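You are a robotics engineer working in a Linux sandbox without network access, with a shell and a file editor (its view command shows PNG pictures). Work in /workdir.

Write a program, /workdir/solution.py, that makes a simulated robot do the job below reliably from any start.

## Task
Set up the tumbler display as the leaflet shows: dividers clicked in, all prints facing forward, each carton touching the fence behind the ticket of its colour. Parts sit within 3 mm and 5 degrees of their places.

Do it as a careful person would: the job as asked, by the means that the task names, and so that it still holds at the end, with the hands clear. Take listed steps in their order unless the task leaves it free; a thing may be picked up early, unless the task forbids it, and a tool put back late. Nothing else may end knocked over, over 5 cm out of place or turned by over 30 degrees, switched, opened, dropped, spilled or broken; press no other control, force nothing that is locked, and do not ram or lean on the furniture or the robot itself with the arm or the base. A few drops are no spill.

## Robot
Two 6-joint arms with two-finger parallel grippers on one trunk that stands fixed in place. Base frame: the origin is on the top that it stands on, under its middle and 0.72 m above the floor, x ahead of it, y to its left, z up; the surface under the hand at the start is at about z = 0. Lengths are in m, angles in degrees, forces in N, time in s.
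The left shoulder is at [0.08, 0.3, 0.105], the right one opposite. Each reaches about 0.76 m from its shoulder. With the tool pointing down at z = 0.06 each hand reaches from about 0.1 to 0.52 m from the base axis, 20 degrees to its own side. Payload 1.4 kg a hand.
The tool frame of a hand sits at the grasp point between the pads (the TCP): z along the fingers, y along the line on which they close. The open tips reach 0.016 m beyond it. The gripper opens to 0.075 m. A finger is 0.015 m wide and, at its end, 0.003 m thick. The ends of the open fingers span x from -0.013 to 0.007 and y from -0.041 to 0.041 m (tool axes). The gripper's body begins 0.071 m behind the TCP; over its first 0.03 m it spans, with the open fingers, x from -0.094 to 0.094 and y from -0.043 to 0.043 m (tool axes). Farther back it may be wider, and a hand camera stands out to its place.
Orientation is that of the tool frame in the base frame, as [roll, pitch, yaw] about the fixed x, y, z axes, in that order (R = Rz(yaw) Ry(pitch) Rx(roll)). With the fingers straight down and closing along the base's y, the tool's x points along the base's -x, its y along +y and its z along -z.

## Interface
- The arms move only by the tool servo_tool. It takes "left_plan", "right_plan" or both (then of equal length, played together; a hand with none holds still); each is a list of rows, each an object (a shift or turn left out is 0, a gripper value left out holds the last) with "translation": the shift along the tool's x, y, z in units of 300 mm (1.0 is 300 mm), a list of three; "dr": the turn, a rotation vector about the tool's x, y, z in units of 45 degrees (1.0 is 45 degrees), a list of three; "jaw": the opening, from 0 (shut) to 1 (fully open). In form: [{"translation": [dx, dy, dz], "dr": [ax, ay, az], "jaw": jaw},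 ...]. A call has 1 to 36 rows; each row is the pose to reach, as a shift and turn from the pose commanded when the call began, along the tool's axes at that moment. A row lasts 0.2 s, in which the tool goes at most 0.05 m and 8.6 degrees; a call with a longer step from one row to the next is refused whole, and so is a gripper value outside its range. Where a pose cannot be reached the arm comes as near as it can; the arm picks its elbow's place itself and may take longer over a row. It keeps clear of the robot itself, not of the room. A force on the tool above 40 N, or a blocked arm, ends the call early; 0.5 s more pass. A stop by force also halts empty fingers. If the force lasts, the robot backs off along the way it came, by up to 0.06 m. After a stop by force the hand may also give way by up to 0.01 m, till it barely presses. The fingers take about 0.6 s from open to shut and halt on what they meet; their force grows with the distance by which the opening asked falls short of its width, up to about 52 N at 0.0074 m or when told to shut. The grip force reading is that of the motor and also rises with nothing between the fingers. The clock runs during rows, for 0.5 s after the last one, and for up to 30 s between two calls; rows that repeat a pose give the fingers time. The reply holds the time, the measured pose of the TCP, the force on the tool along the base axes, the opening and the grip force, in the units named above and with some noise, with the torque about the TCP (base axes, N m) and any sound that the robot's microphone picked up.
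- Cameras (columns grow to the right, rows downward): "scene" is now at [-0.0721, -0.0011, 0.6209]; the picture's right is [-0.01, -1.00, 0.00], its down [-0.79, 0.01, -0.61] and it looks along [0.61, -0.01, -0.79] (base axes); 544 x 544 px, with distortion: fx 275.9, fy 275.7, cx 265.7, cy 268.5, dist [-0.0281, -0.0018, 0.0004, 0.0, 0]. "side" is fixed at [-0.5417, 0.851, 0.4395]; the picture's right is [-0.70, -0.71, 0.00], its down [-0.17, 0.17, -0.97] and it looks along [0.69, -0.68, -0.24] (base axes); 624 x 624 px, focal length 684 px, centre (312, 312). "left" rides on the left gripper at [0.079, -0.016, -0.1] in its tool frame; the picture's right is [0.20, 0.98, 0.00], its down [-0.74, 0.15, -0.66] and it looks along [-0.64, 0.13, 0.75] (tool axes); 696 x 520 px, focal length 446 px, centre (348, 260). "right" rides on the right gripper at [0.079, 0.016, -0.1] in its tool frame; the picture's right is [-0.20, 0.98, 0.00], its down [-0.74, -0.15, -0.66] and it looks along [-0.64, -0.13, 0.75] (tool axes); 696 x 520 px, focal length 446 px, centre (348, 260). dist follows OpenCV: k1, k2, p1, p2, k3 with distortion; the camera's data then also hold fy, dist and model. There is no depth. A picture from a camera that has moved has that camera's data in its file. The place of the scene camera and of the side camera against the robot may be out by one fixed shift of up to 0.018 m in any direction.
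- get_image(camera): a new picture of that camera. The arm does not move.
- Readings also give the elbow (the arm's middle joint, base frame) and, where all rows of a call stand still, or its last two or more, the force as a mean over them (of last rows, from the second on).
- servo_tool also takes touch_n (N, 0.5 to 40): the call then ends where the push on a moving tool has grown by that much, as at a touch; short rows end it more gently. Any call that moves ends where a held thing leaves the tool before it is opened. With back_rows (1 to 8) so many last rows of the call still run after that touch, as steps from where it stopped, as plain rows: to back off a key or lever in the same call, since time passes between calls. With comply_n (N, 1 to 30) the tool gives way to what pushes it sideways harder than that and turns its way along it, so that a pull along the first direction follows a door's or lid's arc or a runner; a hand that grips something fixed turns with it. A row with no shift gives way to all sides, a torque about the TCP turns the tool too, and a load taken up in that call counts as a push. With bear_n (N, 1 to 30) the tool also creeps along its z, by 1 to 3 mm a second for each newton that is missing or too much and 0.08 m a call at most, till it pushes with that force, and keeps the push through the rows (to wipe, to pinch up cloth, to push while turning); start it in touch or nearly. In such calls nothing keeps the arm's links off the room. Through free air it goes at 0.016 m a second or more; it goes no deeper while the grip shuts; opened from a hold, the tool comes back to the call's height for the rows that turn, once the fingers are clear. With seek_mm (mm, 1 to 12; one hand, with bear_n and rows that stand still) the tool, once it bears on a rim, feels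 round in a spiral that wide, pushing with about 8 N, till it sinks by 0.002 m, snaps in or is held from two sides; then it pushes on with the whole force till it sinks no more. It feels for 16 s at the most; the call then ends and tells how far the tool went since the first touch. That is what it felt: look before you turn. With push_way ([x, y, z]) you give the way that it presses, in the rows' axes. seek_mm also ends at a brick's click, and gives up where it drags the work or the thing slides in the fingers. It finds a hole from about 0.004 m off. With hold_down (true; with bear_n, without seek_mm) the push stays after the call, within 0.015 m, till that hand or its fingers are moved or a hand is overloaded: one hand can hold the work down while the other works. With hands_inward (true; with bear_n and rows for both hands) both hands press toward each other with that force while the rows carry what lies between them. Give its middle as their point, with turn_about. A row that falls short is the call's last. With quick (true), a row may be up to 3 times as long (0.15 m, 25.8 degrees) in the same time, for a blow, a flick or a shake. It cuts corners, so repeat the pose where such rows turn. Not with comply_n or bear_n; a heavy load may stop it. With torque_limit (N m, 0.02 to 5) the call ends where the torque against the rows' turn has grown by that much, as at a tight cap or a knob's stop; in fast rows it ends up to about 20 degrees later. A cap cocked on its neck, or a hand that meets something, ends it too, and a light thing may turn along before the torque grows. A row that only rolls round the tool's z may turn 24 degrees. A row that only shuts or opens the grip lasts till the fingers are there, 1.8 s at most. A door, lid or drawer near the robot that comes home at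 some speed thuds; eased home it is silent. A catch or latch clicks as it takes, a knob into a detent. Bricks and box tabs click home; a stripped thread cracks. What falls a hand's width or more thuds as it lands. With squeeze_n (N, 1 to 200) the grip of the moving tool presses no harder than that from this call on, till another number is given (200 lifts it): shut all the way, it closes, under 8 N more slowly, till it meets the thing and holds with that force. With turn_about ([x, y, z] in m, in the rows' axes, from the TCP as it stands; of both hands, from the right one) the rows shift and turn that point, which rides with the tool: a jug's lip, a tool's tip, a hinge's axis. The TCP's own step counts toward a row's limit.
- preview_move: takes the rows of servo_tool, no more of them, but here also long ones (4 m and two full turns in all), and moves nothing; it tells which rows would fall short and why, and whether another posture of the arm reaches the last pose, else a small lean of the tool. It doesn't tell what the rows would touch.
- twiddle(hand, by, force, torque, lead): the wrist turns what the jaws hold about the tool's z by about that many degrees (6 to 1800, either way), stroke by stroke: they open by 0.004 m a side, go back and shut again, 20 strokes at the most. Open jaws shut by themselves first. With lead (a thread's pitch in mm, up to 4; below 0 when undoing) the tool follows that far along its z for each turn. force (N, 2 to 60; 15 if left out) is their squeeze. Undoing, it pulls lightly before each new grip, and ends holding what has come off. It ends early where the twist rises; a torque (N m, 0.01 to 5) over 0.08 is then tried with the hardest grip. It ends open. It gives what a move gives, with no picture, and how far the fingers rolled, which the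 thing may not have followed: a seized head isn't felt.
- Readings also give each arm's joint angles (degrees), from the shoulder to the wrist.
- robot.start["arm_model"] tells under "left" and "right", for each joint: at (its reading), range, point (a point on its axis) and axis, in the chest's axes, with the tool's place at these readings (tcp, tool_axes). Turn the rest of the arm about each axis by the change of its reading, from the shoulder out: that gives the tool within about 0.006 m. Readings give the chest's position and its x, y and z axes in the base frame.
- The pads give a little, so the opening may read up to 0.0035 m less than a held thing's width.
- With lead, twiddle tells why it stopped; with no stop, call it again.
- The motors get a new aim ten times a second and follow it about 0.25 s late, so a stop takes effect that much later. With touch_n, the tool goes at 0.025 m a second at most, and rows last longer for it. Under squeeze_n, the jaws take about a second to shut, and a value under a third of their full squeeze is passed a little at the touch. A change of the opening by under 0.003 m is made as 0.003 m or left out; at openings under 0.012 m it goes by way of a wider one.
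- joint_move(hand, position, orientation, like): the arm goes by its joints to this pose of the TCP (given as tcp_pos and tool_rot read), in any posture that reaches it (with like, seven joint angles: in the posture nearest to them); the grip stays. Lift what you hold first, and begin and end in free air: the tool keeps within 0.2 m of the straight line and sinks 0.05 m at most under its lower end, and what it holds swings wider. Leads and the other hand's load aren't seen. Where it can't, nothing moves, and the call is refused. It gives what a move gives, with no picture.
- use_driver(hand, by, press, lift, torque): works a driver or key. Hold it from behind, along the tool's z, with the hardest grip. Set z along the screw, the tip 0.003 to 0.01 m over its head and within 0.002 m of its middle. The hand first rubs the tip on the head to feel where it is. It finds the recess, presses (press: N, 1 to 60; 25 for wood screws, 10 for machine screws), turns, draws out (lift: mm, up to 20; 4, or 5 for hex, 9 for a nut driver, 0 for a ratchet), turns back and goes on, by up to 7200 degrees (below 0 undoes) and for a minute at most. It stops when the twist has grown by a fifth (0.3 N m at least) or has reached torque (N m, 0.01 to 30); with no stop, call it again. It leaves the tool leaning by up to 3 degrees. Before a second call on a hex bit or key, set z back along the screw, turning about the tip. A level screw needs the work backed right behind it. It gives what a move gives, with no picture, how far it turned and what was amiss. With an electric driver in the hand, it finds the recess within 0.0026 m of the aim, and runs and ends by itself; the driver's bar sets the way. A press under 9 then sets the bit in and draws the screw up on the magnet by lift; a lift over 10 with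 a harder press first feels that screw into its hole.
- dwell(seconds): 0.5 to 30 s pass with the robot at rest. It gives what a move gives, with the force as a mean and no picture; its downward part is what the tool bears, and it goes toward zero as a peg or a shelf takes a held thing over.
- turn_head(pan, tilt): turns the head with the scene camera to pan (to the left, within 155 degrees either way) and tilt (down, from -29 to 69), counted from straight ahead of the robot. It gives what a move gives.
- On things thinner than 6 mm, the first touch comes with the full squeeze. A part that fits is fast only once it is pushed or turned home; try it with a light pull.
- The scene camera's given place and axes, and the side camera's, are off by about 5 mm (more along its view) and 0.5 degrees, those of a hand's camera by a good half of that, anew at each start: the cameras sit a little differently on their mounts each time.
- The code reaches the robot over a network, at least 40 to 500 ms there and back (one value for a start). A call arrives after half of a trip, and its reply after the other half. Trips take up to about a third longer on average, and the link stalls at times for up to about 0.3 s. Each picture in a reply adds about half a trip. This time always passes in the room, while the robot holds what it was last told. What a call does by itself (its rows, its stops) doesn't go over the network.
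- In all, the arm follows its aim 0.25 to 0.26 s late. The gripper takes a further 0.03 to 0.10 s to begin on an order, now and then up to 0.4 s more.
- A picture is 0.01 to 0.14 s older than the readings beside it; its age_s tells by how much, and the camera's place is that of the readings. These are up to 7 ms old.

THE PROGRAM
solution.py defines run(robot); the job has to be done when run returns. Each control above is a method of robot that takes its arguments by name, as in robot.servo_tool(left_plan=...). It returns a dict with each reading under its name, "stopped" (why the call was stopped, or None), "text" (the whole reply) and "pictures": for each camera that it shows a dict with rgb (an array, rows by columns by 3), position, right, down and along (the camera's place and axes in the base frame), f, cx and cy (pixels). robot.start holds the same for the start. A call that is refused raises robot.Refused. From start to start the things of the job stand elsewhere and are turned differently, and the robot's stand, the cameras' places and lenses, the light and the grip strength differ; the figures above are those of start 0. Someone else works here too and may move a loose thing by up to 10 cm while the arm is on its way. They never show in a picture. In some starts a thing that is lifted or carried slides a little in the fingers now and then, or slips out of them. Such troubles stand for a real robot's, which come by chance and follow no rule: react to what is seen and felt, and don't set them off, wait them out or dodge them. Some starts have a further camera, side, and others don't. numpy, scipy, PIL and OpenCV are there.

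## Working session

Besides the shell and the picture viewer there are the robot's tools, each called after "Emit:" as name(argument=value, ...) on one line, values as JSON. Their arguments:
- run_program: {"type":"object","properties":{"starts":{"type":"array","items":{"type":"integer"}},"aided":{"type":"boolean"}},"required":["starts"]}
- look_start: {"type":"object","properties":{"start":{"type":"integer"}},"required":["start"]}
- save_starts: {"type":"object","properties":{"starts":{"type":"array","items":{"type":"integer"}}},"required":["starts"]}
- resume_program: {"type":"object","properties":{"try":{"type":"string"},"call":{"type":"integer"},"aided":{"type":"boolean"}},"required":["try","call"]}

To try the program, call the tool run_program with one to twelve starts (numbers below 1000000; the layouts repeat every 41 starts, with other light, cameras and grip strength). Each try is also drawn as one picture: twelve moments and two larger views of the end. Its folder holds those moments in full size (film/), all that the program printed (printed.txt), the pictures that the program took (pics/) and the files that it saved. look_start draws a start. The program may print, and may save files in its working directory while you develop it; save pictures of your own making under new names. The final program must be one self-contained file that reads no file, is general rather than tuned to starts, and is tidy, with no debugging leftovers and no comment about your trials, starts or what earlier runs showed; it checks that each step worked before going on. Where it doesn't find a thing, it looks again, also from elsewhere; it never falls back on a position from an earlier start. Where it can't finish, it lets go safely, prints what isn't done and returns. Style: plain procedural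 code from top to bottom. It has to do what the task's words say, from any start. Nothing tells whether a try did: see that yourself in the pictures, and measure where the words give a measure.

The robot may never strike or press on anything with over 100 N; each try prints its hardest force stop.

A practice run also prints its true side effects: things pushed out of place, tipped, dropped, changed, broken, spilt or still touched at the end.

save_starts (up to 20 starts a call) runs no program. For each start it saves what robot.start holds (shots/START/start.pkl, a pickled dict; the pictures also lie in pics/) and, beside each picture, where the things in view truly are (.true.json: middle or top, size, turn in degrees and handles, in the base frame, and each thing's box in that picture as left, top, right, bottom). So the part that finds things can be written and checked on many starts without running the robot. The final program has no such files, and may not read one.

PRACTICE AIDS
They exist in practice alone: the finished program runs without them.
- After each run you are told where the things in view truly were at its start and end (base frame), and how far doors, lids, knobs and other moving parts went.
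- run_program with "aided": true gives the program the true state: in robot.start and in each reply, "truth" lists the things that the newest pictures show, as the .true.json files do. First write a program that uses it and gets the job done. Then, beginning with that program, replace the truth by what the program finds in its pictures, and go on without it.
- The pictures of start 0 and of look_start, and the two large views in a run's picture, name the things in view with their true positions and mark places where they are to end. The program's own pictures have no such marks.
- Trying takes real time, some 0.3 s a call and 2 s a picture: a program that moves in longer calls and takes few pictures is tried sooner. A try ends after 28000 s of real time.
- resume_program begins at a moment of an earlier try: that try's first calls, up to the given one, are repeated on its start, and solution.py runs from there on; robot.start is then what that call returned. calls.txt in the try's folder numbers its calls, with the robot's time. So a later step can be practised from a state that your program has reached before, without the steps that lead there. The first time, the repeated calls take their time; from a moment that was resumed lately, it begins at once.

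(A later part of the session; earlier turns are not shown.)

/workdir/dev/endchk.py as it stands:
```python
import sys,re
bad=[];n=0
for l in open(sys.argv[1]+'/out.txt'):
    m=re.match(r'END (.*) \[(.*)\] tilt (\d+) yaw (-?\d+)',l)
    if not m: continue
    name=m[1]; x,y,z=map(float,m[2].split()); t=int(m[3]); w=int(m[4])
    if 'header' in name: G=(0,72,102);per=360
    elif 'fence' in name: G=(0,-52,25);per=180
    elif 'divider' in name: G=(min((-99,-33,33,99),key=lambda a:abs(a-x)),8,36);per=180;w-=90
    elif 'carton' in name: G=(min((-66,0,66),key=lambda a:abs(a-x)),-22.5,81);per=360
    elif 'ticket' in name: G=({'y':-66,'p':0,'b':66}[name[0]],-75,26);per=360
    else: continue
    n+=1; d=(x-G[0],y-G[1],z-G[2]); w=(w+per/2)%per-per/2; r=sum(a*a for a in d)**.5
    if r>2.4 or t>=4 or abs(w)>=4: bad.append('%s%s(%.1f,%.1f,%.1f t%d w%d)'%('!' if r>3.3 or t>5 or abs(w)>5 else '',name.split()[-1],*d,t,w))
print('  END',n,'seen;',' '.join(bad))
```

```bash
cd /workdir; cat src/e_motion.py src/f_looking.py
```

```text
# ---------------------------------------------------------------- moving an arm

ROOM = [box(shift(z=-1), (4000, 4000, 1000)), box(shift(-0.04), (150, 80, 700)), box(np.eye(4), (100, 100, 100))]
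PARKED = {hand: np.array([-25 * SIDE[hand], -30, 72, 48, 0, 0]) * DEG for hand in HANDS}
STIFFNESS = np.array([80, 80, 80, 10, 10, 10])
SHORT = 'the arm did not get there'
EMPTY = 0.0012
WEIGHT = {'header': 0.45, 'carton': 1.0}
RESERVE = np.array([0, 0, 6, 0, 6, 0]) * DEG
FRICTION = np.array([0.12, 0.25, 0.14, 0.16, 0.18, 0.16]) * DEG


class Trouble(Exception):
    """A step did not work."""


def other(hand):
    return HANDS[1 - HANDS.index(hand)]


def read(reply):
    for hand, arm in ARMS.items():
        R = Rotation.from_euler('xyz', reply[hand + '_tool_rot'], degrees=True).as_matrix()
        q = (np.array(reply[hand + '_joint angles'])[[0, 1, 3, 4, 5, 6]] - (0, 0, 0, 0, 90, 0)) * DEG
        q[[0, 4, 5]] *= SIDE[hand]
        arm['q'] = angles_near(hand, pose(R, reply[hand + '_tcp_pos']), q)
        arm['width'] = reply[hand + '_gripper_width']
        arm['force'] = np.array(reply[hand + '_contact_force'])


def check_grips():
    """Notes a part that has left the fingers as lost somewhere under them."""
    for hand in HANDS:
        for name in riders_of(hand):
            across = SIZE[THINGS[name]['kind']][np.abs(THINGS[name]['at'][1, :3]).argmax()] * MM
            if ARMS[hand]['width'] < max(EMPTY, across - 0.008):
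                here = pose_of(name)
                set_thing(name, None, place(*here[:2, 3], yaw_of(here)), ON_TABLE, lost=True)
                raise Trouble(f'the {name} slipped out of the fingers')


def send(hand, aims, opening=None, **options):
    """Gives the motors these angles, a row each. Tells why the arm stopped early, if it did.
    After a row that fell short, the aim is known only roughly until the arm next rests in free air."""
    arm = ARMS[hand]
    for first in range(0, len(aims), 36):
        part = aims[first:first + 36]
        steps = [twist(inv(fk(hand, arm['aim'])) @ T) for T in fk(hand, part)]
        rows = [{'translation': list(v[:3] / 0.3), 'dr': list(v[3:] / (45 * DEG))} for v in steps]
        if opening is not None:
            rows[0]['jaw'] = float(np.clip(opening / OPENING, 0, 1))
        reply = WORLD['robot'].servo_tool(**{hand + '_plan': rows}, **options)
        DEV.sent(hand, part, opening, options, reply)  #D
        read(reply)
        short = re.search(r'out of reach.*?row (\d+)', reply['text'])
        if reply['stopped']:
            arm['aim'] = arm['q']
        elif short:
            arm.update(aim=np.vstack([arm['aim'], part])[:int(short[1]) + 1][-2:].mean(0), adrift=True)
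        else:
            arm['aim'] = part[-1]
        arm['heard'] += reply['text']
        check_grips()
        if reply['stopped'] or short:
            DEV.say('  stopped:', reply['stopped'], [x for x in reply['text'].splitlines() if 'short' in x])  #D
            return reply['stopped'] or SHORT
    return None


def in_rows(hand, way, step, angle):
    """Spaces rows along a finely sampled way, so that the tool goes at most a step and an angle from row to row."""
    D = inv(fk(hand, way[:-1])) @ fk(hand, way[1:])
    turns = Rotation.from_matrix(D[:, :3, :3]).magnitude()
    count = np.r_[0, np.cumsum(np.maximum(norm(D[:, :3, 3], axis=1) / step, turns / (angle * DEG)) + 1e-6)]
    marks = np.linspace(0, count[-1], int(count[-1]) + 2)[1:]
    return np.stack([np.interp(marks, count, angles) for angles in way.T], 1)


def drive(hand, way, step=0.008, angle=3, pushes=0, **options):
    """Takes the arm through true joint angles. The soft joints' aim leads by their friction and by their load:
    what the hand holds, and the pushes that it is to give (forces, and torques about the origin)."""
    arm, tools = ARMS[hand], fk(hand, way)
    pushes = pushes + np.zeros((len(way), 6))
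    for name in riders_of(hand):
        kind = THINGS[name]['kind']
        middle = (tools @ THINGS[name]['at'] @ shift(z=SIZE[kind][2] * MM / 2))[:, :3, 3]
        pushes += np.c_[0 * middle + (0, 0, 1), np.cross(middle, (0, 0, 1))] * WEIGHT.get(kind, 0)
    pushes[:, 3:] -= np.cross(tools[:, :3, 3], pushes[:, :3])
    way = motor_angles(hand, way) + arm['trim'] + np.einsum('nij,ni->nj', jacobian(hand, way), pushes) / STIFFNESS
    aims = [arm['aim']]
    for before, now in zip(np.vstack([arm['aim'] - FRICTION * arm['lead'], way]), way):
        arm['lead'] = np.clip(arm['lead'] + (now - before) / (0.06 * DEG), -1, 1)
        aims.append(np.clip(now + FRICTION * arm['lead'], LOW - RESERVE, HIGH + RESERVE))
    return send(hand, in_rows(hand, np.array(aims), step, angle), **options)


def reach(hand, T):
    """Joint angles for tool poses. Where the wrist cannot bend far enough, the tool leans outward about its TCP."""
    for _ in range(4):
        q = ik(hand, T)
        over = np.clip(q[..., 3] - ARMS[hand]['bias'][3] - HIGH[3] + DEG, 0, 6 * DEG)
        axis = shift(*T[..., :3, 3].T) @ turn(2, q[..., 0])
        T = axis @ turn(1, -0.7 * over) @ inv(axis) @ T
    return q


def between(A, B):
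    """Poses along the straight line from A to B."""
    v = twist(inv(A) @ B)
    count = int(max(norm(v[:3]) / (4 * MM), norm(v[3:]) / DEG)) + 3
    return A @ small_moves(np.linspace(0, 1, count + 1)[1:, None] * v)


def glide(hand, goals, step=0.008, pushes=None, **options):
    """Takes the tool along straight lines through these poses, each with its push. With pushes, the first
    pose is where it should be already."""
    if pushes is None:
        goals, pushes = [pose_of(hand)] + goals, np.zeros((len(goals) + 1, 6))
    lines = [between(A, B) for A, B in zip(goals, goals[1:])]
    way = reach(hand, np.concatenate(lines))
    if slack(way).min() < -7:
        raise Trouble('a pose is out of reach')
    pushes = np.vstack([np.linspace(a, b, len(line) + 1)[1:] for a, b, line in zip(pushes, pushes[1:], lines)])
    return drive(hand, way, step, pushes=pushes, **options)


def settle(hand, goal, point):
    """Takes the tool through free air to a pose, and trims the aim until the readings put a point that rides with
    the tool (base frame, at that pose) in its place."""
    arm = ARMS[hand]
    for _ in range(5):
        stop = glide(hand, [pose_of(hand), goal], 0.005, np.zeros((2, 6)))
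        if stop and 'left the tool' not in stop:
            raise Trouble('the hand met something')
        miss = carry(pose_of(hand) @ inv(goal), point[None])[0] - point
        DEV.say('    settle', f(miss), g(arm['trim'] / DEG, 2))  #D
        if norm(miss) < 0.001:
            break
        arm['trim'] = np.clip(arm['trim'] + 0.7 * (ik(hand, goal) - true_angles(hand)), -0.8 * DEG, 0.8 * DEG)


def push(force, T):
    """A force along the axes of the frame T at its origin, as a force and a torque about the base frame's."""
    force = T[:3, :3] @ force
    return np.r_[force, np.cross(T[:3, 3], force)]


def grip(hand, opening, squeeze=200):
    """Opens or shuts the fingers. Tells why they stopped early, if they did."""
    return send(hand, np.array([ARMS[hand]['aim']] * 3), opening, squeeze_n=squeeze)


def obstacles(*left_out):
    """Boxes for all that stands in the room, but for these things."""
    standing = [name for name, thing in THINGS.items() if thing['on'] not in HANDS and name not in left_out]
    zones = [box(pose_of(name), *zone) for name in standing for zone in KEEP_OUT.get(THINGS[name]['kind'], [])]
    return ROOM + boxes_of(standing) + zones + WORLD['unknown']


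def load_balls(name):
    """Balls along the edges of a held thing, in the tool's frame."""
    points = THINGS[name]['shape']['points']
    points = points[np.unique(np.round(points / 0.025), axis=0, return_index=True)[1]]
    return np.c_[carry(THINGS[name]['at'], points), np.full(len(points), 0.003)]


def arm_boxes(hand, q):
    """The room that the other arm must leave to this one."""
    frames = joint_frames(hand, q)
    return [box(shift(*BASE[hand]), (130, 130, 150), (0, 0, -105)), box(frames[1], (150, 150, 350), (0, 0, -10)),
            box(frames[2], (170, 140, 330), (-20, 0, -10)), box(frames[6], (260, 150, 300), (5, 0, -260))]


def clearance(hand, q, at_tool, boxes, others=True, leeway=0):
    """How far the arm at these angles is from the boxes and, with some leeway, from what the robot keeps free
    round itself. The other arm counts as it stands, or as parked."""
    centres, radii = arm_balls(hand, q, at_tool)
    tool, size = centres[..., -len(at_tool):, :], at_tool[:, 3]
    foot = tool - BASE[hand]
    foot[..., 2] = np.maximum(foot[..., 2], 0)
    frames = joint_frames(hand, q)
    least = ((frames[4][..., :3, 3] - BASE[hand]) * frames[0][..., :3, 0]).sum(-1) - 0.03
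    upper = carry(inv(frames[1]), tool)
    upper[..., 2] -= np.clip(upper[..., 2], 0, UPPER)
    least = np.minimum(least, (np.minimum(norm(foot, axis=-1) - 0.07, norm(upper, axis=-1) - 0.055) - size).min(-1))
    rest = true_angles(other(hand)) if others else PARKED[other(hand)]
    least = np.minimum(least, gap(centres, radii, arm_boxes(other(hand), rest)))
    return np.minimum(least + leeway, gap(centres, radii, boxes))


def find_way(hand, start, goal, at_tool, boxes):
    """A way between two sets of joint angles that keeps clear of the room, and how clear it is all along."""
    ends = np.array([start, goal])
    leeway = max(0, 0.024 - clearance(hand, ends, at_tool, []).min())
    need = min(0.015, clearance(hand, ends, at_tool, boxes, leeway=leeway).min() - 0.003)
    marks = np.r_[np.linspace(0, 1, 10)[1:] ** 2, np.linspace(1, 2, 9)[1:], 3 - np.linspace(1, 0, 10)[1:] ** 2]
    blend = np.maximum(0, 1 - np.abs(marks[:, None] - np.arange(4)))
    for scatters in ((0, 25, 15, 8, 30, 12, 6), (50, 30, 15, 8, 20, 10, 4), (70, 40, 25, 12, 30, 15, 6)) * 2:
        best = np.linspace(start, goal, 4)
        for attempt, scatter in enumerate(scatters):
            ways = np.repeat(best[None], 70 if scatter else 1, 0)
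            noise = RANDOM.normal(size=(len(ways) - 1, 2, 6)) * 0.6 + RANDOM.normal(size=(len(ways) - 1, 1, 6)) * 0.8
            ways[1:, 1:3] = np.clip(ways[1:, 1:3] + noise * scatter * DEG * (0.5, 0.8, 0.8, 1, 0.6, 0.6),
                                    LOW + 6 * DEG, HIGH - 6 * DEG)
            gaps = clearance(hand, blend @ ways, at_tool, boxes, leeway=leeway)
            lengths = norm(np.diff(blend @ ways, axis=1, prepend=ways[:, :1]), axis=-1)
            risk = 2500 * np.maximum(0, 0.045 - gaps) ** 2 + 2000 * np.maximum(0, need + 0.001 - gaps)
            best = ways[(lengths * (1 + risk) + 0.02 * risk).sum(1).argmin()]
            way = np.vstack([np.linspace(a, b, 40, endpoint=False) for a, b in zip(best, best[1:])] + [goal])
            gaps = clearance(hand, way, at_tool, boxes, leeway=leeway)
            if gaps.min() >= need and (attempt >= 3 or gaps[20:-20].min() > 0.027):
                DEV.say('    travel', hand, attempt, 'gap', g(gaps[[0, 30, 60, 90, -1]] / MM, 0), g(gaps.min() / MM), g(goal / DEG, 0), g(leeway / MM, 0))  #D
                return way, gaps
    DEV.say('  no way', hand, g(gaps[::10] / MM, 0), g(start / DEG, 0), g(goal / DEG, 0))  #D
    raise Trouble('there is no clear way for the arm')


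def travel(hand, goal, opening=None, wary=False):
    """Takes the arm to these true joint angles. The fingers shut to an opening before it, or open to it after.
    If wary, it stops short of a goal where the room is tight. Tells whether it went all the way."""
    arm = ARMS[hand]
    if opening is not None and opening < arm['width'] - 0.002:
        grip(hand, opening)
    at_tool = np.vstack([hand_balls(hand, arm['width'])] + [load_balls(name) for name in riders_of(hand)])
    arm['trim'] = np.zeros(6)
    for attempt in range(3):
        way, gaps = find_way(hand, true_angles(hand), goal, at_tool, obstacles() + boxes_of(riders_of(other(hand))))
        count = np.flatnonzero(gaps > 0.028).max(initial=0) + 1 if wary and gaps[-1] < 0.018 else len(way)
        stop = drive(hand, way[:count], np.clip(gaps[:count] * 0.9, 0.012, 0.044), 7.5)
        lag = twist(inv(fk(hand, arm['aim'])) @ fk(hand, arm['q']))
        arrived = not stop and norm(lag[:3]) < 0.014 and norm(lag[3:]) < 5 * DEG
        if arm.pop('adrift', False) or not (arrived or stop):
            arm['aim'] = arm['q'] + FRICTION * arm['lead']
        if arrived:
            break
        if attempt == 2 or stop not in (None, SHORT):
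            raise Trouble(stop or SHORT)
    if opening is not None and opening > arm['width'] + 0.002 and count == len(way):
        grip(hand, opening)
    return count == len(way)


def parked(hand):
    return np.abs(true_angles(hand) - PARKED[hand]).max() < 10 * DEG


def park(hand):
    if not parked(hand):
        travel(hand, PARKED[hand])
# ---------------------------------------------------------------- looking at things

# How squarely a camera is to look at a thing's front or back, from and to.
ANYHOW, FACE_ON, EDGE_ON = (0, 1), (0.47, 1), (0, 0.4)


def look(eyes, *names):
    """Looks for these things with these cameras, the best view of each first; gives those that were found."""
    views, found = [take_view(eye) for eye in eyes], set()
    for name in names:
        for view in sorted(views, key=lambda view: blur(view, pose_of(view['camera']), name, boxes_of(THINGS))):
            if locate(view, name):
                found.add(name)
                if 'votes' in THINGS[name]:
                    read_print(view, name)
    return found


def blur(view, camera, name, boxes, balls=None):
    """About how many mm a thing's pose stays in doubt after a picture from a camera at this pose.
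    Across a carton's lane, where it can't be felt, the doubt counts more."""
    here, model = pose_of(name), THINGS[name]['shape']
    T = inv(camera) @ here
    some = {key: model[key][::1 + len(model['points']) // 300] for key in ('points', 'ways')}
    k, uv, normals = in_sight(view, some, T, [(to_box @ here, half) for to_box, half in boxes])
    points = carry(T, some['points'][k])
    if balls is not None:
        centres, rays = carry(inv(camera), balls[0]), points / norm(points, axis=1)[:, None]
        along = np.clip(rays @ centres.T, 0, norm(points, axis=1)[:, None])
        free = (norm(along[..., None] * rays[:, None] - centres, axis=-1) > balls[1] + 0.005).all(1)
        points, normals = points[free], normals[free]
    a = np.c_[normals, -(normals * points[:, :2]).sum(1) / points[:, 2]] * view['K'][0, 0] / points[:, 2:] * MM
    J = np.c_[a, np.cross(points - T[:3, 3], a) / 0.06]
    doubts = inv(J.T @ J / (1 + len(J) / 150) + np.eye(6) / 100)
    across = T[:3, 0] @ doubts[:3, :3] @ T[:3, 0] * (name in CARTONS)
    return (np.trace(doubts) + 12 * across) ** 0.5 + 0.2 * len(some['points']) / (len(J) + 5)


def viewpoint(hand, names, facing, others=True):
    """How good the best safe view of these things is for a hand's camera (less is better), and the joint angles
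    for it. The other arm counts as it stands, or as parked."""
    target = carry(pose_of(names[0]), THINGS[names[0]]['shape']['points']).mean(0)[None]
    q = RANDOM.uniform(LOW + 10 * DEG, HIGH - 10 * DEG, (100000, 6))
    q[:, 0] = np.arctan2(*(target[0] - BASE[hand])[1::-1]) + RANDOM.uniform(-1, 1, len(q))
    q[:, 3] = np.clip(RANDOM.uniform(90, 210, len(q)) * DEG - q[:, 1] - q[:, 2], LOW[3] + 0.15, HIGH[3] - 0.15)
    cameras = fk(hand, q) @ camera_mount(hand)
    x, y, z = carry(inv(cameras), target)[:, 0].T
    square = np.abs((cameras[:, :3, 3] - target) @ pose_of(names[0])[:3, 1]) / norm([x, y, z], axis=0)
    q = q[(square >= facing[0]) & (square <= facing[1]) & (np.abs(x) < 0.45 * z) & (np.abs(y + 0.2 * z) < 0.3 * z)
          & (z > 0.16) & (z < 0.55)][:4000]
    rest = true_angles(other(hand)) if others else PARKED[other(hand)]
    room = clearance(hand, q, hand_balls(hand, OPENING), obstacles() + boxes_of(riders_of(other(hand))), others)
    room *= gap(*arm_balls(hand, q, hand_balls(hand, OPENING)), arm_boxes(other(hand), rest)) > 0.06
    q = q[room > max(0.012, min(0.04, 0.7 * room.max(initial=0)))][:200 if others else 80]
    view = {'K': ARMS[hand]['K'], 'free': np.pad(np.full((480, 656), 9.0), 20)}
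    mask_fingers(view, camera_mount(hand), OPENING)
    balls = arm_balls(other(hand), rest, hand_balls(other(hand), ARMS[other(hand)]['width']))
    boxes = [b for b in boxes_of(THINGS) if gap(target[None], 0, [b]) < 0.2]
    costs = [sum(blur(view, camera, name, boxes, balls) for name in names) for camera in fk(hand, q) @ camera_mount(hand)]
    costs += 0.15 * norm(q - true_angles(hand), axis=1)
    DEV.say('    watch', hand, names, len(q), g(np.sort(costs)[:3], 2))  #D
    return (costs.min(), q[costs.argmin()]) if len(q) else (np.inf, None)


def best_eyes(name, facing):
    """The hands, the one first whose camera sees a part and its base better; one that is at work is preferred."""
    return sorted(HANDS, key=lambda hand: viewpoint(hand, (name, THINGS[name]['on']), facing, False)[0] * (1 + 0.3 * parked(hand)))


def watch(hand, *names, facing=ANYHOW):
    """Takes a hand to where its camera has a good view of these things. Tells whether there is such a place."""
    _, q = viewpoint(hand, names, facing)
    if q is not None:
        travel(hand, q, OPENING)
    return q is not None


def approach(hand, goal, name, opening=None):
    """Takes the tool to a pose near a thing. Where the room is tight, it looks from a little way off first."""
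    at = inv(pose_of(name)) @ goal
    if not travel(hand, reach(hand, goal), opening, wary=True):
        look([hand], THINGS[name]['on'] or name)
        travel(hand, reach(hand, pose_of(name) @ at), opening)
```

```bash
cd /workdir; cat src/f_search.py src/d_belief.py
```

```text
# ---------------------------------------------------------------- finding things anywhere on the table

# Ranges of hue (degrees) and of saturation.
PAINTS = {'green': (100, 165, 0.3, 1), 'red': (345, 16, 0.45, 1), 'slate': (185, 275, 0.03, 0.33),
          'yellow': (39, 64, 0.48, 1), 'pink': (310, 358, 0.2, 0.7), 'blue': (192, 225, 0.33, 1),
          'wood': (18, 38, 0.42, 0.85), 'table': (15, 55, 0.17, 0.5), 'bare': (15, 55, 0.17, 0.85),
          'white': (0, 359.9, 0, 0.2)}


def spots(xs, ys, zs):
    return np.array(np.meshgrid(xs, ys, zs)).reshape(3, -1).T * MM


# Points that tell a plate's top from its foot, for they don't show its paint: the notches beside a divider's tab,
# the fence's round corners, a ticket's price.
TELLING = {'divider': spots((-49, -45, 45, 49), (-2, 2), (3, 6)), 'fence': spots((-104.3, 104.3), (-1.5, 1.5), [35.3]),
           'ticket': spots(range(-16, 17, 2), [0], range(22, 32, 2))}


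def kind_of(name):
    return 'carton' if 'carton' in name else THINGS[name]['kind'] if name in THINGS else name


def marks_of(name, rest):
    """Points on a thing with the paints that they show, in equal shares. The first set is the most telling.
    A carton may rest on any of its faces."""
    if 'carton' in name:
        heights = (30, 60, 90, 118)
        points = carry(rest, np.vstack([spots((-22, 0, 22), (-22, 0, 22), [125.2]), spots((-28.2, 28.2), (-23, 23), heights),
                                        spots((-23, 23), (-28.2, 28.2), heights)]))
        top = points[:, 2] > points[:, 2].max() - 0.003
        return [([name.split()[0]], points[top]), ([name.split()[0]], points[~top])]
    if kind_of(name) in TELLING:
        length, thick, height = SIZE[kind_of(name)]
        xs, zs = np.linspace(-0.4, 0.4, 5) * length, np.array([0.2, 0.5, 0.8]) * height
        around = np.vstack([spots(xs, [0], (-8, height + 8)), spots((-length / 2 - 8, length / 2 + 8), [0], zs)])
        paint = THINGS[name].get('colour', 'slate' if name == 'fence' else 'white')
        return [([paint], carry(rest, spots(xs, [-thick / 2 - 0.2], zs))), (['bare'], carry(rest, around))]
    tickets = np.add.outer((-62, 0, 62), (-19, 0, 19)).ravel()
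    return {'deck': [(['red'], spots(range(-115, 116, 23), (-82, -68), [18.2])),
                     (['slate'], spots((-115, -66, 0, 66, 115), (-40, -10, 20, 50), [18.2]))],
            'header rack': [(['green'], spots(range(-96, 97, 32), [-2.2], (50, 85, 120, 150, 188))),
                            (['wood'], spots(range(-105, 106, 35), (-58.2, -22), [21.2]))],
            'divider rack': [(['wood'], np.vstack([spots((-50.2, 50.2), range(-70, 71, 20), [10]),
                                                   spots((-30, 0, 30), (-70, -40, 0, 40, 70), [15.7])])),
                             (['white'], spots((-42, 0, 42), (-60, -20, 20, 60), [62.2])),
                             (['table'], np.vstack([spots((-75, 75), (-60, 0, 60), [1]), spots((-30, 30), (-105, 105), [1])]))],
            'ticket rack': [(list(LANES), np.vstack([spots(tickets, (-1.7, 1.7), (20, 39)), spots(tickets, [0], [43.2])])),
                            (['wood'], np.vstack([spots(range(-90, 91, 30), (-13.2, 13.2), [8]),
                                                  spots(range(-90, 91, 30), (-8, 8), [15.2])]))],
            'leaflet stand': [(['white'], carry(LEAFLET_LEAN, spots(range(-200, 201, 50), [-2], range(15, 300, 46)))),
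                              (['table'], np.vstack([spots(range(-200, 201, 40), [-20], [1]), spots((-230, 230), (0, 20), [1])]))]}[name]


def painted(view, paints):
    """Where the picture shows one of these paints."""
    hue, saturation, value = cv2.split(cv2.cvtColor(view['rgb'] / 255, cv2.COLOR_RGB2HSV))
    out = np.zeros(hue.shape, bool)
    for paint in paints:
        first, last, least, most = PAINTS[paint]
        out |= (((hue - first) % 360 <= (last - first) % 360) & (saturation >= least) & (saturation <= most)
                & (value > np.median(value) * (0.6 if paint == 'white' else 0.2)))
    return out


def edge_match(view, uv, normals, reach):
    """From 1 for points on an edge of their direction in the picture to 0 for those a reach away."""
    ways = np.rint(np.arctan2(normals[..., 1], normals[..., 0]) * WAYS / np.pi).astype(int) % WAYS
    far = pixel(view['far'].transpose(1, 2, 0), uv)
    return np.maximum(0, 1 - np.take_along_axis(far, ways[..., None], -1)[..., 0] / reach)


def guesses(view, model, marks, near, within):
    """Poses on the table, not far from a point, at which the marks fall on their paints and the model on edges."""
    camera, masks = pose_of(view['camera']), [painted(view, paints) for paints, _ in marks]
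    pixels = np.argwhere(masks[0] & (view['free'] > 1))[:, ::-1]
    pixels = pixels[RANDOM.integers(len(pixels), size=100000)] if len(pixels) else pixels
    rays = np.c_[pixels, np.ones(len(pixels))] @ inv(view['K']).T @ camera[:3, :3].T
    yaw, points = RANDOM.uniform(-np.pi, np.pi, len(rays)), marks[0][1][RANDOM.integers(len(marks[0][1]), size=len(rays))]
    lengths = (points[:, 2] - camera[2, 3]) / np.minimum(rays[:, 2], -0.01)
    tries = np.c_[(camera[:3, 3] + rays * lengths[:, None] - carry(turn(2, yaw), points[:, None])[:, 0])[:, :2], yaw]
    tries = tries[norm(tries[:, :2] - near, axis=1) < within][:20000]
    some = RANDOM.permutation(np.flatnonzero(model['points'][:, 2] > 0.002))[:60]
    ends = np.array([model['points'][some], model['points'][some] + model['ways'][some] * 2 * MM], np.float32)
    for reach in (12, 8, 5) if len(tries) else ():
        if reach < 12:
            tries = np.vstack([tries, np.repeat(tries, 60, 0) + RANDOM.normal(size=(60 * len(tries), 3)) * reach * (MM, MM, DEG)])
        poses = (inv(camera) @ place(*tries.T)).astype(np.float32)
        uv, ahead = (project(view, carry(poses, points)) for points in ends)
        score = 0.1 + edge_match(view, uv, (ahead - uv)[..., ::-1] * (1, -1), reach).mean(1)
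        for mask, (_, points) in zip(masks, marks):
            points = carry(poses, points.astype(np.float32))
            uv = project(view, points)
            score *= (0.05 + np.where(points[..., 2] < pixel(view['free'], uv), pixel(mask, uv), 0.3).mean(1)) ** 0.7
        rest, tries = tries[np.argsort(-score)[:3000]], []
        while len(rest) and len(tries) < 60:
            tries.append(rest[0])
            rest = rest[np.hypot(norm(rest[:, :2] - rest[0, :2], axis=1) / 0.015, wrap(rest[:, 2] - rest[0, 2]) / 0.3) > 1]
        tries = np.array(tries)
    return place(*tries.T)


def search(view, name, rest, near, within):
    """Looks for a thing that rests on the table in a certain way, within a distance of a point.
    Gives how well the best pose fits, from 0 to 1, and that pose."""
    camera, marks, kind = pose_of(view['camera']), marks_of(name, rest), kind_of(name)
    riders = riders_of(name)
    solids = [(SHAPES[kind], rest)] + [(THINGS[part]['shape'], THINGS[part]['at']) for part in riders]
    if name not in THINGS:
        solids += [(SHAPES[part.split()[0]], at) for part, at in RACKS.get(name, {}).items()]
    model, own = joined(solids), [box(at, *part) for solid, at in solids for part in solid['blocks']]
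    others = boxes_of([thing for thing in THINGS if thing != name and thing not in riders])
    masks, found = [np.dstack([painted(view, [paint]) for paint in paints]) for paints, _ in marks], []

    def rating(T, share=None):
        boxes, seen_as = own + [(to_box @ T, half) for to_box, half in others], inv(camera) @ T
        if share is None:
            k, uv, normals = in_sight(view, model, seen_as, boxes)
            share = edge_match(view, uv, normals, 6).sum() / (len(k) + 10)
        for mask, (_, points) in zip(masks, marks):
            at = carry(seen_as, points)
            uv = project(view, at)
            seen = (at[:, 2] < pixel(view['free'], uv)) & ~hidden(points, inv(seen_as)[:3, 3], boxes)
            hits = (pixel(mask, uv[seen]).sum(0) * mask.shape[2] + 0.3) / (seen.sum() + 1.5)
            share *= np.minimum(hits, 1).prod() ** (1 / len(marks) / len(hits))
        return share

    poses = [T for T in guesses(view, model, marks, near, within) if gap(carry(T, model['points'][::9]), 0, others) > -0.015]
    for T in sorted(poses, key=rating, reverse=True)[:6]:
        spread = np.diag([8 * MM, 8 * MM, 3 * MM, 1 * DEG, 1 * DEG, 7 * DEG])
        z, _, share, seen = fit(view, model, inv(camera) @ T, spread, own + [(to_box @ T, half) for to_box, half in others])
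        T = T @ nudge(spread @ z)
        found.append((rating(T, share * seen / (seen + 10)), place(*T[:2, 3], yaw_of(T)) @ rest))
    DEV.say('  find', name, rest[2, 2] < 0.5, g(sorted([x[0] for x in found])[::-1][:3], 2), found and f(max(found, key=lambda pair: pair[0])[1]))  #D
    return max(found, key=lambda pair: pair[0], default=(0, None))


def visible(view, points):
    """Which of these points (base frame) the camera sees."""
    camera = pose_of(view['camera'])
    at = carry(inv(camera), points)
    return (at[:, 2] > 0.02) & (at[:, 2] < pixel(view['free'], project(view, at))) & ~hidden(points, camera[:3, 3], boxes_of(THINGS))


def shown(view, points):
    """The pixels of those of these points that the camera sees."""
    return project(view, carry(inv(pose_of(view['camera'])), points[visible(view, points)]))


def read_print(view, name):
    """Adds what a view shows of a carton or a ticket to the votes for which of its four sides is the front.
    A carton has a pale oval in front and a bar code at the back; a ticket has a dark price in front, and a colour."""
    thing = THINGS[name]
    for side in range(0, 4, 1 if thing['kind'] == 'carton' else 2):
        face = pose_of(name) @ turn(2, side * 90 * DEG) @ shift(y=-(SIZE[thing['kind']][1] / 2 + 0.2) * MM)
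        eye = (inv(face) @ pose_of(view['camera']))[:3, 3]
        if -eye[1] < 0.25 * norm(eye):
            continue
        if thing['kind'] == 'ticket':
            uv = shown(view, carry(face, spots(range(-18, 19, 2), [0], range(17, 34, 2))))
            if len(uv) > 100 and thing['on'] == 'ticket rack':
                thing['paints'] += [pixel(painted(view, [paint]), uv).mean() for paint in LANES]
                dark, light = np.percentile(pixel(view['rgb'], uv).sum(1), (8, 75))
                thing['votes'][[side, 2 - side]] += np.array([2, -2]) * (0.6 - dark / light) * (np.ptp(uv, axis=0).min() > 14)
            continue
        tints = [np.log(pixel(view['rgb'], shown(view, carry(face, spots(xs, [0], zs)))) + 8) for xs, zs in
                 (((-20, -14, 14, 20), (96, 101, 118)), ((-18, 18), (45, 52, 59, 66)), ((-15, -5, 5, 15), (13, 17)))]
        plain, oval, bars = (tint - tint.mean(1, keepdims=True) for tint in tints)
        for front, patch in ((side, oval), ((side + 2) % 4, bars)):
            if len(plain) > 2 and len(patch) > 2:
                paint = np.median(plain, 0)
                thing['votes'][front] += (np.clip(1 - patch @ paint / (paint @ paint), 0, 0.8).mean() - 0.3) * len(patch) / 8


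def read_ends(view, name):
    """How clearly a view shows that a carton's frame has its foot at the right end: there, the print isn't plain."""
    vote = 0
    for side in range(4):
        face = pose_of(name) @ turn(2, side * 90 * DEG) @ shift(y=-0.0282)
        eye = (inv(face) @ pose_of(view['camera']))[:3, 3]
        plain, *ends = [np.log(pixel(view['rgb'], shown(view, carry(face, spots(xs, [0], zs)))) + 8) for xs, zs in
                        (((-24, 24), range(30, 96, 13)), (range(-15, 16, 5), (5, 9, 13, 17)), (range(-15, 16, 5), (108, 112, 116, 120)))]
        for sign, end in zip((1, -1), ends):
            if -eye[1] > 0.25 * norm(eye) and len(plain) > 3 and len(end) > 7:
                vote += sign * (np.percentile(norm(end - np.median(plain, 0), axis=1), 60) - 0.25)
    return vote


def read_top(view, name):
    """How clearly a view shows that a plate's frame has its top at the right edge."""
    (length, _, height), telling = SIZE[kind_of(name)], TELLING[kind_of(name)]
    face = spots(np.linspace(-0.4, 0.4, 9) * length, [0], np.linspace(0.2, 0.8, 5) * height)
    uv = [project(view, carry(inv(pose_of(view['camera'])) @ pose_of(name), points))
          for points in (telling, telling * (1, 1, -1) + (0, 0, height * MM), face)]
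    there, mirrored, plain = (np.log(pixel(view['rgb'], at) + 8) for at in uv)
    odd = norm(there - np.median(plain, 0), axis=1) - norm(mirrored - np.median(plain, 0), axis=1)
    return (odd * (pixel(view['free'], uv[0]) > 1) * (pixel(view['free'], uv[1]) > 1)).mean()


def face_front(name):
    """Turns a carton's or a ticket's frame to its front, as the votes stand. Tells whether they are clear."""
    thing = THINGS[name]
    front = thing['votes'].argmax()
    if front:
        displace(name, (0, 0, 0, 0, 0, front * 90 * DEG), ON_TABLE if thing['kind'] == 'carton' else IN_SLOT)
        thing['votes'] = np.roll(thing['votes'], -front)
    return thing['votes'][0] > thing['votes'][1:].max() + 0.3
# ---------------------------------------------------------------- what is known of the room
# A Kalman filter holds the errors of the arms' joints and the poses of the cameras and the things.
# Each thing rides on another ('on'): on the table (None), a rack, the deck or a hand.

THINGS = {}
ARMS = {}
WORLD = {'robot': None, 'errors': np.zeros((0, 0)), 'unknown': [], 'stuck': []}
JOINT_ERRORS = np.array([0.8, 0.7, 1.2, 1.6, 1.4, 2.6]) * DEG
JOINT_DRIFT = np.array([0.2, 0.2, 0.25, 0.35, 0.35, 0.35]) * DEG
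TOOL_DRIFT = 3.5 * MM
# Usual doubts, in mm along and degrees about the three axes.
IN_HAND = (1.0, 0.3, 1.0, 0.3, 1.0, 0.3)
SLID = (8, 0.3, 10, 0.5, 7, 0.5)
SWUNG = (12, 0.3, 12, 0.5, 25, 0.5)
ON_TABLE = (2, 2, 0, 0, 0, 1.5)
IN_SLOT = (0.5, 0.5, 0.5, 2.5, 0.5, 0.3)
# Mass (kg) and its middle for the links, by the frame that they ride in; how far each joint bends for a N m.
MASSES = {1: (1.5, (0, 0, 0.13)), 2: (1.0, (-0.02, 0, 0.13)), 3: (0.45, (-0.04, 0, 0.04)), 5: (0.9, (0, 0, 0.05))}
FLEX = np.array([0.05, 0.06, 0.2, 0.3, 0.5, 0.5]) * DEG


def new_slot():
    WORLD['errors'] = np.pad(WORLD['errors'], (0, 6))
    return slice(len(WORLD['errors']) - 6, len(WORLD['errors']))


def doubt(name, sizes):
    """Adds to the uncertainty of a thing: mm along and degrees about its own axes; on the table, the base frame's."""
    thing = THINGS[name]
    A = np.kron(np.eye(2), thing['at'][:3, :3].T) if thing['on'] is None else np.eye(6)
    WORLD['errors'][thing['slot'], thing['slot']] += A @ np.diag((np.array(sizes) * np.repeat([MM, DEG], 3)) ** 2) @ A.T


def set_thing(name, on, at, sizes, **more):
    """Puts a thing at a pose on another, with this uncertainty."""
    if name not in THINGS:
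        THINGS[name] = {'slot': new_slot(), 'shape': None, 'kind': None}
    THINGS[name].update(on=on, at=at, **more)
    WORLD['errors'][THINGS[name]['slot']] = WORLD['errors'][:, THINGS[name]['slot']] = 0
    doubt(name, sizes)


def displace(name, v, sizes):
    """Allows for a thing having been moved by about v, along and about its own axes."""
    THINGS[name]['at'] = THINGS[name]['at'] @ nudge(v)
    doubt(name, sizes)


def sag(hand, q):
    """How far the joints bend, unseen by their motors, under the arm's weight."""
    frames, J = joint_frames(hand, q), jacobian(hand, q)
    torque = np.zeros(np.shape(q))
    for k, (mass, middle) in MASSES.items():
        lever = carry(frames[k], np.array([middle])) - frames[6][..., None, :3, 3]
        rise = J[..., 2, :] + J[..., 3, :] * lever[..., 1] - J[..., 4, :] * lever[..., 0]
        torque -= 9.81 * mass * rise * (np.arange(6) <= k)
    return FLEX * torque


def true_angles(hand):
    return ARMS[hand]['q'] + ARMS[hand]['bias'] + sag(hand, ARMS[hand]['q'])


def motor_angles(hand, q):
    return q - ARMS[hand]['bias'] - sag(hand, q)


def pose_of(name):
    if name is None:
        return np.eye(4)
    if name in HANDS:
        return fk(name, true_angles(name))
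    return pose_of(THINGS[name]['on']) @ THINGS[name]['at']


def outward(T):
    """Turns small shifts and turns in the frame T into those of the outer frame."""
    R = T[:3, :3]
    return np.block([[R, np.cross(T[:3, 3], R.T).T], [np.zeros((3, 3)), R]])


def errors_of(name):
    """How each error in the filter shifts and turns a thing, in the base frame."""
    if name is None:
        return np.zeros((6, len(WORLD['errors'])))
    if name in HANDS:
        A = errors_of(None)
        A[:, ARMS[name]['slot']] = outward(shift(*pose_of(name)[:3, 3])) @ jacobian(name, true_angles(name))
        return A
    A = errors_of(THINGS[name]['on'])
    A[:, THINGS[name]['slot']] = outward(pose_of(name))
    return A


def boxes_of(names):
    return [box(pose_of(name), *part) for name in names if THINGS[name]['shape']
            for part in THINGS[name]['shape']['blocks']]


def riders_of(name):
    return [part for part, thing in THINGS.items() if thing['on'] == name and thing['kind']]


def slid(name, sizes):
    """Allows for a held part having moved between the pads, by mm and degrees along the tool's axes."""
    A, slot = outward(inv(THINGS[name]['at'])), THINGS[name]['slot']
    WORLD['errors'][slot, slot] += A @ np.diag((np.array(sizes) * np.repeat([MM, DEG], 3)) ** 2) @ A.T


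def locate(view, name, widely=True):
    """Looks for a thing in a view, near where it should be, and learns from it. Tells whether it is there.
    A held part counts as having slid if it fits clearly better that way."""
    camera, here = view['camera'], pose_of(name)
    T = inv(pose_of(camera)) @ here
    A = outward(inv(here)) @ (errors_of(name) - errors_of(camera))
    boxes = [(to_box @ here, half) for to_box, half in boxes_of(THINGS)]
    model = joined([(THINGS[name]['shape'], np.eye(4))]
                   + [(THINGS[part]['shape'], THINGS[part]['at']) for part in riders_of(name) if name != 'deck'])
    fits = []
    for sliding in (False, True):
        P = WORLD['errors'].copy()
        spread = np.linalg.cholesky(A @ P @ A.T + np.diag(np.repeat([0.05 * MM, 0.03 * DEG], 3) ** 2))
        z, info, share, seen = fit(view, model, T, spread, boxes) if widely else refine(view, model, T, spread, np.zeros(6), boxes)
        fits.append((share - (0.003 + 0.35 / (seen + 8)) * z @ z - sliding * (0.04 + 7 / (seen + 1)), P, spread, z, info, share, seen))
        if sliding or THINGS[name]['on'] not in HANDS or not THINGS[name]['kind'] or fits[0][0] > 0.88:
            break
        slid(name, SLID)
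    _, P, spread, z, info, share, seen = max(fits, key=lambda f: f[0])
    found = (share - 0.45) * seen ** 0.5 >= 1.6 and seen >= 18 and z @ z < 40
    WORLD['errors'] = fits[0][1]
    DEV.located(view, name + '~' * (P is not fits[0][1]), model, T, T @ nudge(spread @ z), boxes, share, seen, z, found)  #D
    if found:
        gain = P @ A.T @ inv(spread).T
        for _ in range(2):
            left = twist(inv(T) @ (T @ nudge(spread @ z))) - twist(inv(T) @ inv(pose_of(camera)) @ pose_of(name))
            change = gain @ np.linalg.solve(spread, left)
            for thing in THINGS.values():
                thing['at'] = thing['at'] @ nudge(change[thing['slot']])
            for arm in ARMS.values():
                arm['bias'] = arm['bias'] + change[arm['slot']]
        WORLD['errors'] = P - gain @ (np.eye(6) - inv(info)) @ gain.T
    return found


def take_view(eye):
    """A picture from the scene camera or from a hand's. The joints' errors drift as an arm moves."""
    view = make_view(WORLD['robot'].get_image(camera=eye)['pictures'][eye])
    view['camera'], view['bare'] = eye + ' camera', view['free'].copy()
    if eye in HANDS:
        ARMS[eye]['q'] = angles_near(eye, view['T'] @ inv(camera_mount(eye)), ARMS[eye]['q'])
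        mask_fingers(view, THINGS[view['camera']]['at'], ARMS[eye]['width'])
    else:
        THINGS['head']['at'] = view['T']
    for hand, arm in ARMS.items():
        moved = norm(arm['q'] - arm['seen']) / DEG
        J = jacobian(hand, arm['q'])
        spread = np.c_[np.diag(JOINT_DRIFT), np.linalg.solve(J.T @ J + 1e-4 * np.eye(6), J[:3].T) * TOOL_DRIFT * min(1, moved / 30)]
        WORLD['errors'][arm['slot'], arm['slot']] += spread @ spread.T * (0.15 * (moved > 0.2) + min(1, moved / 30))
        arm['seen'] = arm['q']
        if hand != eye:
            centres, radii = arm_balls(hand, true_angles(hand), hand_balls(hand, arm['width']))
            mask_balls(view, carry(inv(pose_of(view['camera'])), centres), radii)
    return view
```

```bash
cd /workdir; ls -d */ | head -50; ls tries 2>/dev/null | tail -8; cat dev/sm.sh; cat dev/exp5.py; cat dev/res.py
```

```text
dev/
pics/
runs/
shots/
src/
src_bak11/
src_bak12/
start0/
# summary of troubles and the end state of each try of a run
for d in /workdir/runs/$1_*; do echo "== $(basename $d) $(grep -c '^DONE' $d/out.txt) done; slid fits $(grep -c '~ ok' $d/out.txt)"; grep -n '^RAISE\|^CRASH\|^Not done' $d/out.txt | sed 's/ @ .* \([a-z_]* [a-z_]*\) call/ @ \1/' | cut -c1-${2:-130} | head -${3:-8}; python3 /workdir/dev/endchk.py $d; done
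def run2(robot):
    steps=resumed(robot,RUN,1)
    print(steps)
    THINGS['fence']['seat']=('header rack',RACKS['header rack']['fence'])
    THINGS['fence']['lost']=True
    recover()
    persist(do_step, steps)
    for hand in HANDS: get_clear(hand)

def resumed(robot, run, k, which=-1):
    """dev: take up the belief of an earlier try at a trouble"""
    start=robot.start
    robot.start=pickle.load(open(f'/workdir/shots/{int(run.split("start")[1])%41}/start.pkl','rb'))
    begin(robot)
    restore(pickle.load(open(f'/workdir/runs/{run}/trouble{k}.pkl','rb'))[which][1]); DEV.n=DEV.pics=0
    for t in THINGS.values(): t.pop('tried',None)
    done=[t['done'] for t in THINGS.values() if t.get('done')]
    return [s for s in STEPS if s not in done]
```

```bash
cd /workdir; ls runs/044*; grep -n 'RAISE\|PINCH\|pinched\|perch\|travel\|pass on\|stopped' runs/044*/out.txt | head -60 | cut -c1-200
```

```text
calls.txt
film
film.png
log.pkl
out.txt
pics
printed.txt
solution.py
trouble1.pkl
trouble2.pkl
trouble3.pkl
trouble4.pkl
trouble5.pkl
trouble6.pkl
trouble7.pkl
trouble8.pkl
trouble9.pkl
v001.jpg
v002.jpg
v003.jpg
v004.jpg
v005.jpg
v006.jpg
v007.jpg
v008.jpg
v009.jpg
v010.jpg
v011.jpg
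v012.jpg
v013.jpg
v014.jpg
v015.jpg
v016.jpg
v017.jpg
v018.jpg
v019.jpg
v020.jpg
v021.jpg
v022.jpg
v023.jpg
v024.jpg
v025.jpg
v026.jpg
v027.jpg
v028.jpg
v029.jpg
v030.jpg
v031.jpg
v032.jpg
v033.jpg
v034.jpg
v035.jpg
v036.jpg
v037.jpg
v038.jpg
v039.jpg
v040.jpg
v041.jpg
v042.jpg
v043.jpg
v044.jpg
v045.jpg
v046.jpg
v047.jpg
v048.jpg
v049.jpg
v050.jpg
v051.jpg
v052.jpg
v053.jpg
v054.jpg
v055.jpg
v056.jpg
v057.jpg
v058.jpg
v059.jpg
v060.jpg
v061.jpg
v062.jpg
v063.jpg
v064.jpg
v065.jpg
v066.jpg
v067.jpg
v068.jpg
v069.jpg
v070.jpg
v071.jpg
v072.jpg
2:    travel left 0 gap [64 107 122 119 52] [51.9] [25 -30 72 48 0 0] [0]
4:    travel left 0 gap [51 122 122 106 68] [50.7] [-44 6 100 79 -25 -45] [0]
7:    travel left 0 gap [60 102 122 122 52] [51.9] [25 -30 72 48 0 0] [0]
9:    travel right 0 gap [49 92 85 68 46] [46.3] [70 18 94 25 10 29] [0]
25:    travel right 0 gap [48 70 86 92 52] [48.0] [-25 -30 72 48 0 0] [0]
27:    travel left 0 gap [50 122 109 75 55] [50.4] [-42 4 113 75 -27 28] [0]
30:    travel left 0 gap [55 75 109 122 52] [51.9] [25 -30 72 48 0 0] [0]
32:    travel right 0 gap [47 92 89 72 56] [47.4] [57 12 110 10 -31 43] [0]
35:PINCH fence left [294.5 205.8 37.5 | 126.2 128.4 -0.0]
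36:    travel right 0 gap [59 76 90 92 52] [51.9] [-25 -30 72 48 0 0] [0]
37:    travel left 0 gap [49 122 116 57 38] [37.7] [-30 1 114 65 0 59] [0]
42:  pinched 0.0353 [-0.2 -2.9 -1.9 | 0.5 0.1 -0.3] [-0.2 -0.2  4.9]
45:  pass on 80 63
46:    travel left 2 gap [37 67 97 90 28] [28.5] [-72 25 90 65 0 57] [0]
52:  perch right 87 14 [0.84 0.65] blue carton [-12.6 -12.6 125.0 | -0.0 -0.0 -38.9]
53:PINCH fence right [201.9 -30.2 16.7 | -69.1 145.9 12.2]
54:    travel left 0 gap [27 63 115 123 52] [27.0] [25 -30 72 48 0 0] [0]
55:    travel right 0 gap [50 92 79 49 29] [29.2] [63 1 120 40 4 11] [0]
63:  pinched 0.0355 [-0.4 0.6 -2.2 | 0.3 -0.2 -0.2] [-0.3 -2.   5. ]
66:  perch right 87 20 [0.85 0.65] blue carton [-12.6 0.8 125.0 | -0.0 -0.0 -32.1]
67:  perch right 87 13 [0.84 0.65] blue carton [-12.5 -5.1 125.0 | 0.0 0.0 -42.4]
68:    travel right 1 gap [27 60 64 72 40] [26.8] [-47 17 71 78 14 43] [0]
69:RAISE 1 the fence slipped out of the fingers @ perch approach travel drive send check_grips call 58
71:    travel right 0 gap [67 78 89 92 52] [51.9] [-25 -30 72 48 0 0] [0]
86:    travel right 0 gap [50 56 57 53 43] [43.5] [-38 -46 113 79 -26 100] [0]
89:    travel right 0 gap [42 51 56 57 52] [41.9] [-25 -30 72 48 0 0] [0]
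91:    travel left 0 gap [49 123 119 108 42] [41.7] [-38 46 42 79 49 -95] [0]
93:    travel left 0 gap [40 108 119 123 52] [40.3] [25 -30 72 48 0 0] [0]
95:    travel right 0 gap [52 67 74 70 48] [47.8] [7 -41 113 79 8 -81] [0]
98:    travel right 0 gap [55 73 74 67 52] [51.9] [-25 -30 72 48 0 0] [0]
100:    travel left 0 gap [49 123 117 55 59] [35.4] [-51 50 32 66 12 92] [0]
102:    travel left 0 gap [55 53 117 123 52] [32.8] [25 -30 72 48 0 0] [0]
104:    travel right 0 gap [52 81 92 71 58] [52.5] [11 -32 111 79 23 -76] [0]
107:    travel right 0 gap [56 69 92 81 52] [51.9] [-25 -30 72 48 0 0] [0]
109:    travel left 0 gap [50 123 121 114 105] [50.4] [-50 26 33 79 19 104] [0]
111:RAISE 2 no hand can pinch the fence @ run run2 persist do_step pick_up choose_pinch call 86
113:    travel left 0 gap [106 114 121 123 52] [51.9] [25 -30 72 48 0 0] [0]
125:    travel right 0 gap [54 69 76 60 52] [52.2] [7 -41 114 79 10 -56] [0]
128:    travel right 0 gap [52 58 75 68 52] [51.9] [-25 -30 72 48 0 0] [0]
130:    travel left 0 gap [49 123 117 104 63] [49.2] [-48 51 45 51 60 -106] [0]
132:    travel left 0 gap [60 104 117 123 52] [51.9] [25 -30 72 48 0 0] [0]
134:    travel right 0 gap [52 74 88 92 68] [51.8] [-13 -33 106 79 -7 -107] [0]
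137:    travel right 0 gap [73 92 92 75 52] [51.9] [-25 -30 72 48 0 0] [0]
139:    travel left 0 gap [49 123 118 80 44] [32.8] [-42 50 51 37 60 -94] [0]
141:    travel left 0 gap [44 82 118 123 52] [31.6] [25 -30 72 48 0 0] [0]
143:    travel right 0 gap [52 82 92 82 63] [51.9] [-9 -30 108 79 3 -90] [0]
146:    travel right 0 gap [62 82 92 82 52] [51.9] [-25 -30 72 48 0 0] [0]
148:    travel left 0 gap [50 123 121 115 104] [49.8] [-26 30 50 79 55 -108] [0]
150:RAISE 3 no hand can pinch the fence @ run run2 persist do_step pick_up choose_pinch call 109
152:    travel left 0 gap [105 115 121 123 52] [51.9] [25 -30 72 48 0 0] [0]
164:    travel right 0 gap [51 78 92 90 65] [50.9] [-14 -31 106 79 -6 -105] [0]
167:    travel right 0 gap [65 89 92 79 52] [51.9] [-25 -30 72 48 0 0] [0]
169:    travel left 0 gap [49 123 119 109 48] [47.9] [-38 42 46 79 49 -104] [0]
171:    travel left 0 gap [45 109 119 123 52] [44.8] [25 -30 72 48 0 0] [0]
173:    travel right 0 gap [54 63 65 45 41] [37.5] [27 -46 119 79 19 -46] [0]
176:    travel right 0 gap [38 43 69 64 52] [34.5] [-25 -30 72 48 0 0] [0]
178:    travel left 0 gap [50 123 119 109 44] [44.1] [-33 44 47 79 60 -96] [0]
180:    travel left 0 gap [44 110 119 123 52] [44.1] [25 -30 72 48 0 0] [0]
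182:    travel right 0 gap [52 72 85 90 66] [52.0] [-11 -35 108 79 -4 -100] [0]
185:    travel right 0 gap [60 87 88 74 52] [51.9] [-25 -30 72 48 0 0] [0]
```

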